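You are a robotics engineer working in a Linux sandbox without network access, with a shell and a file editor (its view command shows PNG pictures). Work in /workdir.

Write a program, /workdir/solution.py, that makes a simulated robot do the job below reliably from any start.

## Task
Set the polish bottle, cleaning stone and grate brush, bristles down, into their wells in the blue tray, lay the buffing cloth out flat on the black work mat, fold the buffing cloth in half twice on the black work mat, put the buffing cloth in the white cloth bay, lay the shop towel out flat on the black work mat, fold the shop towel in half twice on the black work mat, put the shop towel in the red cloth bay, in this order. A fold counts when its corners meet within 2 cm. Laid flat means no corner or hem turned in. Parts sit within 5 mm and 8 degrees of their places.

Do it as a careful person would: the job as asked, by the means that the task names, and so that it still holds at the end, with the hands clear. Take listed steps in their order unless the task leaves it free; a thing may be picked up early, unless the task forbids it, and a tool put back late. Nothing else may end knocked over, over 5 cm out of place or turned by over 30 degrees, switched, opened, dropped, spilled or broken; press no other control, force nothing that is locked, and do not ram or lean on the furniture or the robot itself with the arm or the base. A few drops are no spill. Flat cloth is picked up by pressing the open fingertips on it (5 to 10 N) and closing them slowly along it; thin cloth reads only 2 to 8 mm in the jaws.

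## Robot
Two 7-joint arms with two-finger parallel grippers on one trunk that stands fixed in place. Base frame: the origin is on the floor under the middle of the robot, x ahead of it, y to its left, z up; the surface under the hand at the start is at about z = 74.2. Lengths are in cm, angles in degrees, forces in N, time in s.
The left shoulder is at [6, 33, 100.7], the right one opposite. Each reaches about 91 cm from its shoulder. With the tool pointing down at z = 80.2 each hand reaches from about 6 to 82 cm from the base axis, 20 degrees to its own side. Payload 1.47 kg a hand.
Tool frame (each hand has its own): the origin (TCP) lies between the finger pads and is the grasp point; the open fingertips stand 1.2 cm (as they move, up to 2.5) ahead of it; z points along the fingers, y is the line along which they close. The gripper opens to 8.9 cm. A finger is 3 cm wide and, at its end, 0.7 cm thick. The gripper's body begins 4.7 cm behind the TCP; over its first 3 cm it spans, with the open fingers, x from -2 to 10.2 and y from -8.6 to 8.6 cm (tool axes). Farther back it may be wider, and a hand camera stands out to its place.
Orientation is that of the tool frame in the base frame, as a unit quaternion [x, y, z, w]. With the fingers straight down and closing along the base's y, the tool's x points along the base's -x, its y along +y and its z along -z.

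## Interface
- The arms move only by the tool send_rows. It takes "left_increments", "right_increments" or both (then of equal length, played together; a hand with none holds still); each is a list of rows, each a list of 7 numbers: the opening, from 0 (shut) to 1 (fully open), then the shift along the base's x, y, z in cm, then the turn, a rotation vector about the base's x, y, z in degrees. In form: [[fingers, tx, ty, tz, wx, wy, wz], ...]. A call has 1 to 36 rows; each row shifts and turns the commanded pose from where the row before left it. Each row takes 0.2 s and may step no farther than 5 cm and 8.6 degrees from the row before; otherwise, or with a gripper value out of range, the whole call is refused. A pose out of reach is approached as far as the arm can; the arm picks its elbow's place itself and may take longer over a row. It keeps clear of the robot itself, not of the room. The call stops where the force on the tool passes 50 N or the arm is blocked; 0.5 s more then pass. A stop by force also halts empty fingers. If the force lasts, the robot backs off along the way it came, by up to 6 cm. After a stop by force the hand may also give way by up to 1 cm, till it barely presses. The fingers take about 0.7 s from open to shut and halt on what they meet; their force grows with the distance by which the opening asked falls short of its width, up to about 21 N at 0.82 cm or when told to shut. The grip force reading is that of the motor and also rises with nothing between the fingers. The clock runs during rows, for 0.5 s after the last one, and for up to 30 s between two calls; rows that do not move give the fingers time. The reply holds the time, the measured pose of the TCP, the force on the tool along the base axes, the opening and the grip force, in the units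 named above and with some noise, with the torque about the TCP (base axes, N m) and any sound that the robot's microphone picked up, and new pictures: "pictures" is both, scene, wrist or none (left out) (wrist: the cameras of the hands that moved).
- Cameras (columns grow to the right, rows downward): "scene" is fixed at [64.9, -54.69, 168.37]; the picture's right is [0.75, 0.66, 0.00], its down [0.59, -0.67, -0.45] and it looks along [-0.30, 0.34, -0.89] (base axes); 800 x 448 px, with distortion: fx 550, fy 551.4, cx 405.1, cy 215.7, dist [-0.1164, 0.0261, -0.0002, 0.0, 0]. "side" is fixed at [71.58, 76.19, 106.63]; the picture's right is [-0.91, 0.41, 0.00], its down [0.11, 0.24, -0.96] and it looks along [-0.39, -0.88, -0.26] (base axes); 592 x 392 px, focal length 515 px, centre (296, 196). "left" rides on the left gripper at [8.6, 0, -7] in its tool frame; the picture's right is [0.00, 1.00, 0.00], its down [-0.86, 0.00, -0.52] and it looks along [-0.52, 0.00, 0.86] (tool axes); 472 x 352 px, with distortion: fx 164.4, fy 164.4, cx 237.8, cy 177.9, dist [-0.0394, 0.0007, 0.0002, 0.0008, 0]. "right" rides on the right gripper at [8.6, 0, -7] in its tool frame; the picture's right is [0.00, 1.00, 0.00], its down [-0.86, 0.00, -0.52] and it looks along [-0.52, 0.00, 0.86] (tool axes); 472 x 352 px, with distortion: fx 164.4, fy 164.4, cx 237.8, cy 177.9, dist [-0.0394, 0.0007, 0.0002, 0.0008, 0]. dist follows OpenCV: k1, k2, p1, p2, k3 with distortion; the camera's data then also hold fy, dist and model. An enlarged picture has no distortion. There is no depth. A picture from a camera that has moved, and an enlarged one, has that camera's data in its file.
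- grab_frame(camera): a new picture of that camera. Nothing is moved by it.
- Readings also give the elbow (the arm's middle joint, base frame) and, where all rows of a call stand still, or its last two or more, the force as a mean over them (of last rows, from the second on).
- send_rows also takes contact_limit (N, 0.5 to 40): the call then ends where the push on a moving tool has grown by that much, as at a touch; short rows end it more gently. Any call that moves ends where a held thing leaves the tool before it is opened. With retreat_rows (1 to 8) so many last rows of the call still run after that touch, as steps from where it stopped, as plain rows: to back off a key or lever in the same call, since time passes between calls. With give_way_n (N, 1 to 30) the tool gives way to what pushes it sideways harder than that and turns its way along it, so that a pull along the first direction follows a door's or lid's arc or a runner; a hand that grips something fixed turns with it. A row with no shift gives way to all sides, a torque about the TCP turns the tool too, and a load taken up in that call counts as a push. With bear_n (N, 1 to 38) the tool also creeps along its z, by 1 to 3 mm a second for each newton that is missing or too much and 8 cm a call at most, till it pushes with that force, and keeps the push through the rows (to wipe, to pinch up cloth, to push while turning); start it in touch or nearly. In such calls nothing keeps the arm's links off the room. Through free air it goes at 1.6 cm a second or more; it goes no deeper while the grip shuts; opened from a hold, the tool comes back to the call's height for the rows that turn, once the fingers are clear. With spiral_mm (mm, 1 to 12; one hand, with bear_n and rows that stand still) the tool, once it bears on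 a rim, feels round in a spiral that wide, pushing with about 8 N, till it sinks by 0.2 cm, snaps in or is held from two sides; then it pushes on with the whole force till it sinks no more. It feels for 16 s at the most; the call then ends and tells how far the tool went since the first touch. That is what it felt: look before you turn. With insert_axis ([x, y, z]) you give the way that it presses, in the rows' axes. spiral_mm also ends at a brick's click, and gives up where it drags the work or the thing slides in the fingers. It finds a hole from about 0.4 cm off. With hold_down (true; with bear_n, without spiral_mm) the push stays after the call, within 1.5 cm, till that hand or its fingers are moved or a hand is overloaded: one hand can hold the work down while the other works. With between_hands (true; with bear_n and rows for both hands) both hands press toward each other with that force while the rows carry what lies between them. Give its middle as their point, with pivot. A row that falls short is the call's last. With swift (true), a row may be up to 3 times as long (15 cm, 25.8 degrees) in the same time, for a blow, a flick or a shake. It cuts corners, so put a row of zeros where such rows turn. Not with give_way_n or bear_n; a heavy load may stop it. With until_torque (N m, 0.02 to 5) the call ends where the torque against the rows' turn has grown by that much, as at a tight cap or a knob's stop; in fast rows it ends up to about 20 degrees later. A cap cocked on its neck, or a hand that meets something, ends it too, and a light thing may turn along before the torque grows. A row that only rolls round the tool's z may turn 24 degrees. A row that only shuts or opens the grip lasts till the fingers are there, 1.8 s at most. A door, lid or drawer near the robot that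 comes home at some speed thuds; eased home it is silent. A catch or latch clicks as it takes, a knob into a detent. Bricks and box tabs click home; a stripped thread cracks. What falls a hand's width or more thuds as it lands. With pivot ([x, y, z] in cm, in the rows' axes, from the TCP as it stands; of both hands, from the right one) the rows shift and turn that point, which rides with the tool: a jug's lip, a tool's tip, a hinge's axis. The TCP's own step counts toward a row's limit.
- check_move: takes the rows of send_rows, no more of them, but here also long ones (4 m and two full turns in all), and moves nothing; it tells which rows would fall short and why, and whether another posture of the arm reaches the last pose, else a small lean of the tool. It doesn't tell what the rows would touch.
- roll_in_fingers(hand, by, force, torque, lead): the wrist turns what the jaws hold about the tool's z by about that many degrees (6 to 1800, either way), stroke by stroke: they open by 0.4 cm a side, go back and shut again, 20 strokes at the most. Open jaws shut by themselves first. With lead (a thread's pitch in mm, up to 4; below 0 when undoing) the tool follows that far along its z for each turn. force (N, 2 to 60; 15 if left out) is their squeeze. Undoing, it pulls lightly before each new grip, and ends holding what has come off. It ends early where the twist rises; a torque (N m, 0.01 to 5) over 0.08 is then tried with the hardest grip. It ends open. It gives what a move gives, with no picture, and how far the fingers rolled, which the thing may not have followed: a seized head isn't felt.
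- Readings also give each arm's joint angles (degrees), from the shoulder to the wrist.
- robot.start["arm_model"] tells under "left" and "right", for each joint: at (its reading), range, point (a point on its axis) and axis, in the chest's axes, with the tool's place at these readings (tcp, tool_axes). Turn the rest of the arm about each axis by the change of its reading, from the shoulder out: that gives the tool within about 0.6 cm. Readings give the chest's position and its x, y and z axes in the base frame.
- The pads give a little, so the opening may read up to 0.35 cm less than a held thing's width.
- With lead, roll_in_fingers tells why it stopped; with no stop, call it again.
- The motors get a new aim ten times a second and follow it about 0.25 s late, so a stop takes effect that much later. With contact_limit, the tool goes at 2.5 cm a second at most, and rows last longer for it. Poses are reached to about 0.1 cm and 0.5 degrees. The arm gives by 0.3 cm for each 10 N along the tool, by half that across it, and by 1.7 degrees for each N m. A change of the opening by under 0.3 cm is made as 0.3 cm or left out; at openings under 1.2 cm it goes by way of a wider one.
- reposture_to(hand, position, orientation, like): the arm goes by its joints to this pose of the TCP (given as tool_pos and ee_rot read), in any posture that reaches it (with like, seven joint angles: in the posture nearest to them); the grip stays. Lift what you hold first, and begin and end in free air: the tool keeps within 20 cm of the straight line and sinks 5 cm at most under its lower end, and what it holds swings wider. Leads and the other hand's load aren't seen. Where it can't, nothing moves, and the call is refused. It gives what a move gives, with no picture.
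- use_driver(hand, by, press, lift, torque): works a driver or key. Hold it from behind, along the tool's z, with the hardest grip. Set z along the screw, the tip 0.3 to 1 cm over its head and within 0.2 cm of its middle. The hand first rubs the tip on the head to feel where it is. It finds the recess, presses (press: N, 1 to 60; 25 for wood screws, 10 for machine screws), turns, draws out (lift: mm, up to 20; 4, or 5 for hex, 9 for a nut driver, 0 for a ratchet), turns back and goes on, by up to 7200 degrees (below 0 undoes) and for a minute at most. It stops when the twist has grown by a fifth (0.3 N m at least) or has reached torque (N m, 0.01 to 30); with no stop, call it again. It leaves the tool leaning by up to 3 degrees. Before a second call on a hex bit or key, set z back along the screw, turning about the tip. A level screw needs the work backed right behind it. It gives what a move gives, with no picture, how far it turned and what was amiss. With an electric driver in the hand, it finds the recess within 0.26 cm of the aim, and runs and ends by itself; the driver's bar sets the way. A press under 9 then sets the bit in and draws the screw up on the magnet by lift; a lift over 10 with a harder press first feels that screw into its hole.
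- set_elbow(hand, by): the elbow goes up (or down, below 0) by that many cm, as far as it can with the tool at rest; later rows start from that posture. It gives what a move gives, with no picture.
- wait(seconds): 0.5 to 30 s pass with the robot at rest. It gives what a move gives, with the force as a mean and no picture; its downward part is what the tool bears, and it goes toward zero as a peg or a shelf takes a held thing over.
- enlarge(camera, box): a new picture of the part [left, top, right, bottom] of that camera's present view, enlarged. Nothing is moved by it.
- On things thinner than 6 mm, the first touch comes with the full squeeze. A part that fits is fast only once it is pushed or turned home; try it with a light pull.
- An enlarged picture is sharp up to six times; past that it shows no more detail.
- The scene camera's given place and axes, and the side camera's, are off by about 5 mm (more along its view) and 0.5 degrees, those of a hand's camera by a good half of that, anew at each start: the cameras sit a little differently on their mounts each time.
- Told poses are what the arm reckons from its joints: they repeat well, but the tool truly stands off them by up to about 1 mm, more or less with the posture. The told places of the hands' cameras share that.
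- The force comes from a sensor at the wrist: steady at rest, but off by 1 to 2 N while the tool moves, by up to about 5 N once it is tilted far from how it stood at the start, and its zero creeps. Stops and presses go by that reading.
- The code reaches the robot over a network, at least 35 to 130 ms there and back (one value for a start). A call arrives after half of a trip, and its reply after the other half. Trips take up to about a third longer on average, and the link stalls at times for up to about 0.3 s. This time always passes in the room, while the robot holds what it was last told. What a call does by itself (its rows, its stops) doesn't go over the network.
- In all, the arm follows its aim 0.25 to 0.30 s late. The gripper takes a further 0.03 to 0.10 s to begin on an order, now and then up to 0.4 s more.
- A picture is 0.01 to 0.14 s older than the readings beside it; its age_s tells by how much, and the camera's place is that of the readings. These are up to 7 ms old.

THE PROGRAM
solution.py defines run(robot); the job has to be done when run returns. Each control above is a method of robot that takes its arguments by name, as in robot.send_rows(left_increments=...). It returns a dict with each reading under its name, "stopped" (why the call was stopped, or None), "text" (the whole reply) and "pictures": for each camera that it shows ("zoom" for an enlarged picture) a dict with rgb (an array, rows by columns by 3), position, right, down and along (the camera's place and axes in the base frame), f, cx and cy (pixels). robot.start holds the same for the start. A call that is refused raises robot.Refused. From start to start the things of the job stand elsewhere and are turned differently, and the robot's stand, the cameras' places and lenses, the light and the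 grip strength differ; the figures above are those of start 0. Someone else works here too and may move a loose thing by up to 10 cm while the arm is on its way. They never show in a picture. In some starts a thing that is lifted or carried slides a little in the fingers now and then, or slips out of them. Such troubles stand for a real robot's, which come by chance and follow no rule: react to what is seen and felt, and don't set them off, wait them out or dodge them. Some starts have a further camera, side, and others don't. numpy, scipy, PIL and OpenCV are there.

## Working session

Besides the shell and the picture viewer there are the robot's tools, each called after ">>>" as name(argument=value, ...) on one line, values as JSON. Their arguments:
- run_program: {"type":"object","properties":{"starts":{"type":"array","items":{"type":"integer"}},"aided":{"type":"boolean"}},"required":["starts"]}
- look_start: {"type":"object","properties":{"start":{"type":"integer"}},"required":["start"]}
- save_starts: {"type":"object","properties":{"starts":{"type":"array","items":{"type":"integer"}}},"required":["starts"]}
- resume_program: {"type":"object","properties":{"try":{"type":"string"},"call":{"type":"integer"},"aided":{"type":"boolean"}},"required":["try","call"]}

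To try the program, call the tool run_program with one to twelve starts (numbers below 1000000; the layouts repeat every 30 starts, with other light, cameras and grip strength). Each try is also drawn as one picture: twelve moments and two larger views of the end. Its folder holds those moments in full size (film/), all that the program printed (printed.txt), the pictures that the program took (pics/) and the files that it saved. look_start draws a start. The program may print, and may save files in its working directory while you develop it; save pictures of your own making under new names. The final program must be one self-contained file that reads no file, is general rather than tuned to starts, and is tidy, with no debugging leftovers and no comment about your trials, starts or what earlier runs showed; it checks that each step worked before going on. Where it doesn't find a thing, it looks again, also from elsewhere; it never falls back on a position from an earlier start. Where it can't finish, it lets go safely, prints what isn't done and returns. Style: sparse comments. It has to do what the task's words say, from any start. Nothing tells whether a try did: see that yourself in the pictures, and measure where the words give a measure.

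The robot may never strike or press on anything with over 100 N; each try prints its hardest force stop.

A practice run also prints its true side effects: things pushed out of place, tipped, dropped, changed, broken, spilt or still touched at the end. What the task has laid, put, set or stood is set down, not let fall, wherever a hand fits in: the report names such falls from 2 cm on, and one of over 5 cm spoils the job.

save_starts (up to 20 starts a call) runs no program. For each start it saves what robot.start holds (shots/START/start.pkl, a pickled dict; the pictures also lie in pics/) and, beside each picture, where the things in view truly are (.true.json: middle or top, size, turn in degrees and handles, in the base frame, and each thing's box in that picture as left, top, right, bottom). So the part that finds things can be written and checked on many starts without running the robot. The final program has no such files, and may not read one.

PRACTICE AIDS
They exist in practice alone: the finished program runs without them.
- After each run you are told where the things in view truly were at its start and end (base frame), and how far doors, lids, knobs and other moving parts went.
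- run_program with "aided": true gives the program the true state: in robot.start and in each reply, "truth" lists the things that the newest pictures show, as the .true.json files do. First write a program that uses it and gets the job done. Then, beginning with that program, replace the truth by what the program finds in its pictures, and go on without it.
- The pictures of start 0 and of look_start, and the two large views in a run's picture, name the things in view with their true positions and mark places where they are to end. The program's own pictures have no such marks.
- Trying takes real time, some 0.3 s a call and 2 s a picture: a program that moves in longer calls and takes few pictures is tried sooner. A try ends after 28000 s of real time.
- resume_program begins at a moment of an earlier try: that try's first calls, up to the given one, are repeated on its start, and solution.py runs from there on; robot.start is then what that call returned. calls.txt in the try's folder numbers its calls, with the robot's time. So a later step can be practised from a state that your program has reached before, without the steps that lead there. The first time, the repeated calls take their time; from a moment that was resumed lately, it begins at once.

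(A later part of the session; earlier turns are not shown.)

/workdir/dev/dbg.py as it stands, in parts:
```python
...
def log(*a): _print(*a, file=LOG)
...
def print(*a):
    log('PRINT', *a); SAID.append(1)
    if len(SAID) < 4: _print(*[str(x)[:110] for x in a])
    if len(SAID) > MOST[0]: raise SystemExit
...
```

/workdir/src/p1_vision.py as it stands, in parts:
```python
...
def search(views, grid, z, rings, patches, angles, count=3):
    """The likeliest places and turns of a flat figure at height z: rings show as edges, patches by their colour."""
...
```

```bash
cd /workdir; cat dev/tb.py; for r in 104 111 115; do python3 dev/tb.py $r green v,fold1,right,fold2 | sed -E "s/\(\([^|]*\)\) //" | cut -c1-230; done; python3 dev/tb.py 115 yellow fold1,right,fold2 | cut -c1-150
```

```text
"""tb.py RUN tint stages: corner offsets from c0 as (hem, open edge) outward, in mm"""
import sys, re, glob, ast, numpy as np
run, tint, stages = sys.argv[1], sys.argv[2], sys.argv[3].split(',')
for d in sorted(sum((glob.glob(f'/workdir/runs/{r}_*') for r in run.split(',')), []), key=lambda d: (d[:17], int(d.split('start')[1]))):
    out, cur = [d.split('start')[1].rjust(2)], None
    for l in open(d + '/log.txt'):
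        w = l.split()
        if l.startswith('RESULT variant') and 'v' in stages: out.append(','.join(str(v) for v in ast.literal_eval(l[15:]).values()))
        if l.startswith('pack ('): cur = 'yellow' if 'buffing' in l else 'green'
        if cur != tint: continue
        if l.startswith('PRINT') and 'P' in stages: out.append('!' + l.split(': ', 1)[-1][:28].strip() + '!')
        if not l.startswith('RESULT'): continue
        if w[1] == 'hook' and w[2] in stages: out.append(f'{w[2][0].upper()}{w[5 if w[2] == "left" else 4]}')
        if w[1] == 'weave' and 'weave' in stages: out.append('w' + re.sub(r'\s+', ' ', l[15:].strip()).replace('score ', '').replace('guess-c', 'g').replace('err ', ''))
        if w[1] == tint and w[2] in stages:
            if w[2] == 'fold1': out.append(f'1:{w[4]}{w[5]}'); continue
            rel = np.array(ast.literal_eval(w[7])); inbay = w[2] in ('bay', 'square', 'over', 'end'); s = 1 if tint == 'green' else -1
            r = np.c_[s * rel[:, 1], s * rel[:, 0], rel[:, 2]] if inbay else np.c_[-rel[:, 0], rel[:, 1], rel[:, 2]]
            r = np.round(r * 10).astype(int)
            out.append(f'{w[2][:3]}({r[0,0]},{r[0,1]},{r[0,2]}|{r[1,0]},{r[1,1]},{r[1,2]}|{r[2,0]},{r[2,1]}){w[9]}')
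    print(' '.join(out))
 0 10,2.2 1:[-0.1,0.3,1.2][-0.6,-0.4,1.1] 1:[-0.2,0.5,1.3][-0.6,-0.4,1.1] R0.29 fol(-1,8,7|3,12,0|6,-6)1.9
 2 10,1.7 1:[-0.4,-0.2,0.8][-0.3,-0.1,1.1] R0.24 fol(-2,1,5|-9,18,-2|4,-1)2.4
 3 6,2.2 1:[0.0,0.1,1.4][0.7,0.4,1.2] R0.24 fol(-3,0,5|-3,4,2|-5,3)0.6
 4 10,2.7 1:[-0.6,0.3,0.9][0.1,-0.1,1.2] R0.24 fol(-3,-12,8|7,-7,0|-3,-2)1.5
 6 10,1.7
 8 6,2.7 1:[-0.1,0.2,1.3][0.3,0.4,1.2] R0.23 fol(-6,12,6|-2,8,-1|3,-4)1.8
 9 10,2.2 1:[-0.7,0.1,0.1][0.4,0.0,1.1] R0.23 fol(-8,2,6|-14,20,0|-3,-1)2.4
12 10,1.7 1:[0.0,0.1,1.3][0.5,0.4,1.2] R0.23 fol(1,3,5|1,11,1|-5,1)1.2
14 6,2.2 1:[0.0,0.1,1.1][0.6,0.2,1.1] R0.23 fol(-1,-5,5|-1,0,2|-7,3)1.0
17 10,2.7 1:[0.2,0.0,0.1][0.4,0.1,1.1] R0.25 fol(-8,6,5|-9,5,0|-5,2)1.1
18 10,1.7
25 6,2.7 1:[-0.6,0.5,1.2][0.3,0.2,1.1] R0.3 fol(-6,-9,7|2,1,2|-3,3)1.4 fol(-1,-15,8|-1,-1,2|-10,12)2.9
 0 A,((1.5, 4.5, 0), (1.5, 2.4, 0), (0.7, 1.7, 0.4), (0.3, 1.25, 0.6)),1.5,3.3,1,green 1:[0.4,0.0,1.5][0.5,0.1,1.6] R0.26 1:[-0.7,-0.4,0.9][-0.3,-1.1,1.3] R0.99 1:[-0.4,-1.3,0.9][-0.3,-1.1,1.3] R0.29
 1 B,((1.2, 4.5, 0), (1.2, 2.4, 0), (0.5, 1.7, 0.4), (0.1, 1.2, 0.7)),0,3.6,0.85 1:[-0.4,-0.3,1.1][-0.1,0.2,1.1] R0.23 1:[-0.2,0.4,1.3][-0.2,-0.4,1.1] R0.23 fol(-15,1,7|-9,21,-2|4,-5)3.1
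 2 B,((1.2, 4.5, 0), (1.2, 2.4, 0), (0.5, 1.7, 0.4), (0.1, 1.2, 0.7)),0,3.6,0.85 1:[-2.6,0.1,1.6][0.0,-0.1,1.4] R0.2 1:[-4.3,0.6,1.1][0.2,-0.1,1.3] R0.32 fol(-17,-35,21|16,-5,0|4,-4)4.9
 3 B,((1.2, 4.5, 0), (1.2, 2.4, 0), (0.5, 1.7, 0.4), (0.1, 1.2, 0.7)),0,3.6,0.85,yellow
 4 C,((1.5, 4.5, 0), (1.5, 1.5, 0), (0.3, 1.3, 0.2)),0,3.9,0.8 1:[-0.7,0.0,0.0][0.4,-0.1,1.1] R0.24 fol(-8,2,6|-1,7,3|-5,-2)1.0
 6 C,((1.5, 4.5, 0), (1.5, 1.5, 0), (0.3, 1.3, 0.2)),0,3.9,0.8 1:[-0.1,-0.1,1.1][0.2,0.0,1.2] R0.2 1:[-1.0,-0.4,0.8][-0.2,-0.7,1.2] R0.96 1:[-1.0,-0.7,1.1][-0.3,-0.8,1.2] R0.29 fol(13,-11,7|11,15,-2|10,-15)3.0
 9 A,((1.5, 4.5, 0), (1.5, 2.4, 0), (0.7, 1.7, 0.4), (0.3, 1.25, 0.6)),1.5,3.3,1 1:[0.1,0.1,1.2][0.6,0.2,1.1] R0.23 fol(-6,-2,6|-2,4,2|-3,-1)0.9
13 A,((1.5, 4.5, 0), (1.5, 2.4, 0), (0.7, 1.7, 0.4), (0.3, 1.25, 0.6)),1.5,3.3,1 1:[-0.1,0.2,1.3][0.7,0.5,1.2] R0.23 fol(-1,-8,4|-10,14,-2|5,-9)2.8
14 B,((1.2, 4.5, 0), (1.2, 2.4, 0), (0.5, 1.7, 0.4), (0.1, 1.2, 0.7)),0,3.6,0.85 1:[0.2,0.1,1.3][0.4,0.4,1.2] R0.23 fol(-1,3,5|-2,16,-2|10,-10)3.0 fol(2,-5,5|0,11,-2|10,-12)2.6 fol(10,-3,6|4,14,-2|12,-12)2.7
17 A,((1.5, 4.5, 0), (1.5, 2.4, 0), (0.7, 1.7, 0.4), (0.3, 1.25, 0.6)),1.5,3.3,1 1:[0.8,-0.1,0.1][0.6,0.1,1.1] R0.25 fol(-1,-6,6|-18,10,-1|5,-9)3.1
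18 C,((1.5, 4.5, 0), (1.5, 1.5, 0), (0.3, 1.3, 0.2)),0,3.9,0.8 1:[-0.1,0.1,1.4][-0.2,-0.3,1.2] R0.28 fol(-3,3,9|-2,15,-1|9,-11)2.9
25 C,((1.5, 4.5, 0), (1.5, 1.5, 0), (0.3, 1.3, 0.2)),0,3.9,0.8 1:[0.5,0.2,1.4][0.7,0.5,1.2] R0.3 fol(-3,-7,6|-3,5,1|-1,-2)1.3
 0 A 1:[-0.2,0.3,1.3][0.5,0.3,1.1] R0.29 fol(1,-15,5|-4,5,0|3,-7)2.1
 1 B,1:[-0.1,-0.3,1.3][-0.3,0.3,1.1] R0.23 fol(4,2,7|6,13,-1|11,-4)1.8
 2 A 1:[0.1,0.0,1.4][0.3,0.1,1.2] R0.27 1:[-0.5,0.8,1.8][-0.4,-1.0,1.2] R0.32 fol(-13,9,11|-9,29,-2|7,-13)4.6
 3 A
 4 A
 5 A 1:[-1.0,0.1,0.8][-0.2,0.0,1.9] R0.27 fol(-12,10,8|-13,23,7|-2,2)2.7
 9 B,1:[0.1,-0.1,1.3][-0.2,-0.2,1.2] R0.29 fol(-3,1,6|-6,14,-2|9,-9)2.9
10 A
11 B,1:[0.0,-0.1,1.2][0.3,0.4,1.2] R0.22 fol(3,-10,7|-13,20,7|6,-7)3.4
14 B,((1.2, 4.5, 0), (1.3, 1.3, 0))
15 B,((1.2, 4.5, 0), (1.3, 1.3, 0))
25 B,1:[-0.3,-0.1,1.1][0.2,0.4,1.2] R0.3 fol(-11,1,6|-6,7,1|-3,3)1.3
 0 1:[-0.1,0.3,1.2][0.8,-0.1,1.2] R0.38 fol(4,-8,13|7,2,10|-6,-3)1.7
 1 1:[-0.2,0.2,1.2][0.3,0.0,1.2] R0.39 fol(1,0,14|7,9,9|-3,0)1.6
 2 1:[0.0,0.1,1.2][0.6,-0.2,1.2] R0.36 fol(-2,-4,12|1,1,10|-7,-1)1.3
 3 1:[-0.2,0.2,1.2][0.3,-0.3,1.1] R0.32 fol(13,-12,16|7,2,7|0,-7)2.4 fol(6,-3,17|8,2,6|0,-7)1.8
 4 1:[0.0,0.1,1.3][0.2,-0.3,1.2] R0.84 1:[-0.2,0.1,2.2][-0.2,-0.6,1.2] R0.94 1:[0.5,-0.5,3.2][-0.2,-0.6,1.2] 1:[0.5,-0.5,3.2][-0.2,-0.6,1.2] R0.84 1:[
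 5 1:[-0.1,0.1,1.2][0.4,-0.3,1.2] R0.34 fol(-2,-3,14|3,5,10|-5,-4)1.5
 9 1:[-0.3,0.1,1.2][0.5,-0.1,1.1] R0.36 fol(-4,-7,13|1,6,9|1,-7)1.5
10 1:[-0.1,0.3,1.2][0.9,0.1,1.1] R0.33 fol(0,-4,13|4,3,8|-4,-4)1.4
11 1:[-0.2,0.3,1.2][0.3,-0.1,1.1] R0.33 fol(3,-8,14|1,6,6|2,-8)1.6
14 1:[-0.5,0.4,1.2][0.5,0.0,1.2] R0.36 fol(2,-8,13|9,-3,9|-1,-3)1.5
15 1:[-0.4,0.4,1.3][0.4,-0.1,1.1] R0.35 fol(5,-11,14|11,-2,11|-3,-2)1.8
25 1:[0.0,0.3,1.2][1.0,-0.1,1.1] R0.41 fol(-5,-2,13|-3,5,11|-5,-5)1.4
```

```bash
cd /workdir; cat > dev/f2.py <<'E'
import sys,re,ast,glob
import numpy as np
J=lambda a:str(np.round(np.array(a)*10).astype(int).tolist()).replace(' ','')
for d in sorted(sum((glob.glob(f'/workdir/runs/{r}_start*') for r in sys.argv[2:]),[])):
    L=open(d+'/log.txt').read().split('\n'); on=False; st=0; n=0
    for l in L:
        if l.startswith('pack ('): on=sys.argv[1] in l
        if not on: continue
        if l.strip().startswith('true [['): c=np.array(ast.literal_eval(l.split()[1]))
        m=re.search(r' r \[(.*?)\] F(\[.*?\]) op ([\d.]+)',l)
        if m: hand=np.array(m.group(1).split(),float); F=ast.literal_eval(m.group(2)); op=m.group(3)
        if l.startswith('second_fold'): n+=1; st=1; c1=c.copy(); out=f"{d.split('/')[-1][:3]}_{d.split('start')[1]:2} b{l.split()[-1][:3]} top-bot {J(c[2]-c[1])} z1 {J(c[1,2]-74.3)}"
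        if n!=1: continue
        if st==1 and 'bear_n' in l: out+=f' F{J(F[1:])} op{op}'; st=2
        if l.startswith('RESULT   hook right'): out+=f' {op} | pinch c1{J(c[1]-hand)} c2{J(c[2]-hand)} dc3{J((c[3]-c1[3])[:2])}'; inner=hand[1]-c1[1,1]; out+=f' in{inner:.1f}'
        if l.startswith('RESULT   behind'): out+=f' | lift c1{J(c[1]-hand)} c2{J(c[2]-hand)} dc3{J((c[3]-c1[3])[:2])}'
        if st==2 and (l.startswith('PRINT') or ' fold2 ' in l):
            print(out, '| FAIL' if l.startswith('PRINT') else f'| end c1{J((c[1]-c[0])[:2])} c2{J((c[2]-c[0])[:2])} dc3{J((c[3]-c1[3])[:2])} {l.split()[-3]}'); st=0
E
python3 dev/f2.py towel 104 111 115
```

```text
104_0  b2.2 top-bot [-1,3,12] z1 0 F[-88,391] op0.67 | FAIL
104_12 b1.7 top-bot [0,1,13] z1 2 F[-40,115] op0.61 0.23 | pinch c1[-12,0,-14] c2[-19,0,-12] dc3[-1,-1] in1.0 | lift c1[-9,-1,-16] c2[-16,0,-15] dc3[3,-6] | end c1[-1,3] c2[-1,11] dc3[1,-4] 1.2
104_14 b2.2 top-bot [0,1,11] z1 1 F[-27,47] op0.59 0.23 | pinch c1[-13,2,-13] c2[-20,3,-12] dc3[0,0] in1.3 | lift c1[-9,0,-16] c2[-16,1,-16] dc3[3,-3] | end c1[1,-5] c2[1,0] dc3[1,1] 1.0
104_17 b2.7 top-bot [2,0,1] z1 3 F[-47,123] op0.68 0.25 | pinch c1[-6,1,-5] c2[-7,3,-10] dc3[0,0] in1.8 | lift c1[-4,0,-7] c2[-4,1,-12] dc3[0,-3] | end c1[8,6] c2[9,5] dc3[0,0] 1.1
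104_2  b1.7 top-bot [-4,-2,8] z1 3 F[-39,81] op0.8 0.24 | pinch c1[-11,1,-14] c2[-16,2,-13] dc3[-2,-1] in1.0 | lift c1[-8,0,-16] c2[-13,1,-17] dc3[2,-3] | end c1[2,1] c2[9,18] dc3[0,0] 2.4
104_25 b2.7 top-bot [-6,5,12] z1 3 F[-48,79] op0.78 0.3 | pinch c1[-10,2,-13] c2[-20,3,-13] dc3[0,0] in1.9 | lift c1[-7,1,-14] c2[-17,2,-17] dc3[4,-1] | end c1[6,-9] c2[-2,1] dc3[1,0] 1.4
104_3  b2.2 top-bot [0,1,14] z1 3 F[-29,65] op0.76 0.24 | pinch c1[-14,1,-14] c2[-21,3,-15] dc3[-1,-1] in1.3 | lift c1[-11,1,-15] c2[-18,2,-17] dc3[3,-3] | end c1[3,0] c2[3,4] dc3[-1,-1] 0.6
104_4  b2.7 top-bot [-6,3,9] z1 4 F[-3,26] op0.73 0.24 | pinch c1[-9,4,-20] c2[-24,3,-12] dc3[0,0] in1.6 | lift c1[-3,0,-22] c2[-20,1,-18] dc3[8,-4] | end c1[3,-12] c2[-7,-7] dc3[6,-1] 1.5
104_8  b2.7 top-bot [-1,2,13] z1 2 F[-64,110] op0.73 0.23 | pinch c1[-13,2,-13] c2[-20,3,-12] dc3[-3,-5] in1.9 | lift c1[-10,0,-17] c2[-17,2,-17] dc3[-2,-8] | end c1[6,12] c2[2,8] dc3[-6,-8] 1.8
104_9  b2.2 top-bot [-7,1,1] z1 4 F[-25,47] op0.75 0.23 | pinch c1[-11,1,-12] c2[-16,3,-13] dc3[0,0] in1.5 | lift c1[-8,0,-14] c2[-13,2,-16] dc3[3,-1] | end c1[8,2] c2[14,20] dc3[-1,-1] 2.4
111_0  b2.6 top-bot [4,0,15] z1 2 F[-58,118] op0.9 0.26 | pinch c1[-20,0,-26] c2[-17,1,-13] dc3[-7,-9] in1.7 | lift c1[3,-37,-57] c2[-14,1,-17] dc3[-8,-11] | FAIL
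111_1  b2.6 top-bot [-4,-3,11] z1 2 F[-6,16] op0.51 0.23 | pinch c1[-15,-13,-25] c2[-14,1,-12] dc3[-2,-2] in1.6 | lift c1[-1,-36,-55] c2[-11,0,-14] dc3[-1,-6] | FAIL
111_13 b2.6 top-bot [-1,2,13] z1 2 F[-28,39] op0.59 0.23 | pinch c1[-12,2,-15] c2[-16,3,-14] dc3[-6,-10] in1.8 | lift c1[-8,0,-18] c2[-13,1,-17] dc3[-7,-14] | end c1[1,-8] c2[10,14] dc3[-12,-14] 2.8
111_14 b2.6 top-bot [2,1,13] z1 2 F[-17,41] op0.59 0.23 | pinch c1[-15,2,-13] c2[-19,2,-13] dc3[-7,-9] in1.7 | lift c1[-11,0,-16] c2[-16,1,-17] dc3[-11,-14] | end c1[1,3] c2[2,16] dc3[-14,-14] 3.0
111_17 b2.6 top-bot [8,-1,1] z1 4 F[-33,51] op0.76 0.25 | pinch c1[-10,2,-9] c2[1,2,-14] dc3[-5,-5] in1.7 | lift c1[-8,1,-11] c2[4,0,-14] dc3[-8,-10] | end c1[1,-6] c2[18,10] dc3[-11,-10] 3.1
111_18 b2.6 top-bot [-1,1,14] z1 3 F[-18,41] op0.77 0.28 | pinch c1[-8,0,-17] c2[-16,1,-16] dc3[-2,-6] in1.9 | lift c1[-4,-1,-19] c2[-11,-1,-19] dc3[0,-10] | end c1[3,3] c2[2,15] dc3[-4,-10] 2.9
111_2  b2.6 top-bot [-26,1,16] z1 0 F[-40,69] op0.59 0.2 | pinch c1[0,-15,-28] c2[-26,5,-22] dc3[-1,0] in1.8 | lift c1[25,-32,-57] c2[-19,1,-33] dc3[2,0] | FAIL
111_25 b2.6 top-bot [5,2,14] z1 4 F[-48,68] op0.81 0.3 | pinch c1[-15,2,-14] c2[-22,3,-13] dc3[-1,-2] in1.7 | lift c1[-11,1,-17] c2[-19,2,-18] dc3[-2,-8] | end c1[3,-7] c2[3,5] dc3[-6,-7] 1.3
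111_4  b2.6 top-bot [-7,0,0] z1 5 F[-33,42] op0.84 0.24 | pinch c1[-9,2,-12] c2[-20,3,-11] dc3[0,0] in1.7 | lift c1[-5,0,-14] c2[-17,1,-16] dc3[5,-2] | end c1[8,2] c2[1,7] dc3[1,-1] 1.0
111_6  b2.6 top-bot [-1,-1,11] z1 2 F[-24,43] op0.48 0.2 | pinch c1[-16,-12,-25] c2[-17,2,-16] dc3[-2,-5] in1.8 | lift c1[-9,-35,-53] c2[-14,0,-18] dc3[1,-8] | FAIL
111_9  b2.6 top-bot [1,1,12] z1 3 F[-39,49] op0.73 0.23 | pinch c1[-8,1,-16] c2[-13,2,-16] dc3[0,0] in1.7 | lift c1[-5,0,-18] c2[-10,1,-19] dc3[1,-4] | end c1[6,-2] c2[2,4] dc3[-2,-3] 0.9
115_0  b2.7 top-bot [-2,3,13] z1 2 F[-89,248] op0.83 0.29 | pinch c1[-13,2,-14] c2[-16,3,-14] dc3[-4,-9] in2.0 | lift c1[-10,0,-16] c2[-13,1,-17] dc3[-2,-11] | end c1[-1,-15] c2[4,5] dc3[-6,-11] 2.1
115_1  b2.7 top-bot [-1,-3,13] z1 3 F[-44,132] op0.66 0.23 | pinch c1[-13,2,-19] c2[-19,2,-17] dc3[-1,-4] in1.6 | lift c1[-9,0,-21] c2[-15,1,-20] dc3[2,-8] | end c1[-4,2] c2[-6,13] dc3[-2,-8] 1.8
115_11 b2.7 top-bot [0,-1,12] z1 2 F[-61,119] op0.93 0.22 | pinch c1[-16,2,-14] c2[-19,2,-13] dc3[-4,-9] in1.7 | lift c1[-12,0,-17] c2[-15,1,-17] dc3[-4,-11] | end c1[-3,-10] c2[13,20] dc3[-8,-11] 3.4
115_2  b2.7 top-bot [1,0,14] z1 4 F[-24,56] op0.53 0.27 | pinch c1[-20,-15,-26] c2[-15,3,-10] dc3[-2,-3] in1.8 | lift c1[-4,-37,-53] c2[-13,1,-13] dc3[-2,-7] | FAIL
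115_25 b2.7 top-bot [-3,-1,11] z1 2 F[-60,103] op0.96 0.3 | pinch c1[-11,1,-13] c2[-18,2,-11] dc3[0,-1] in1.8 | lift c1[-8,0,-14] c2[-15,1,-14] dc3[6,-4] | end c1[11,1] c2[6,7] dc3[2,-1] 1.3
115_5  b2.7 top-bot [-10,1,8] z1 2 F[-19,94] op0.53 0.27 | pinch c1[-11,1,-13] c2[-21,1,-13] dc3[-4,-8] in1.9 | lift c1[-7,0,-15] c2[-18,1,-17] dc3[1,-11] | end c1[12,10] c2[13,23] dc3[0,5] 2.7
115_9  b2.7 top-bot [1,-1,13] z1 3 F[-39,80] op0.47 0.29 | pinch c1[-12,1,-13] c2[-16,1,-1] dc3[-2,-4] in1.7 | lift c1[-8,1,-15] c2[-13,2,-4] dc3[0,-7] | end c1[3,1] c2[6,14] dc3[-4,-8] 2.9
```

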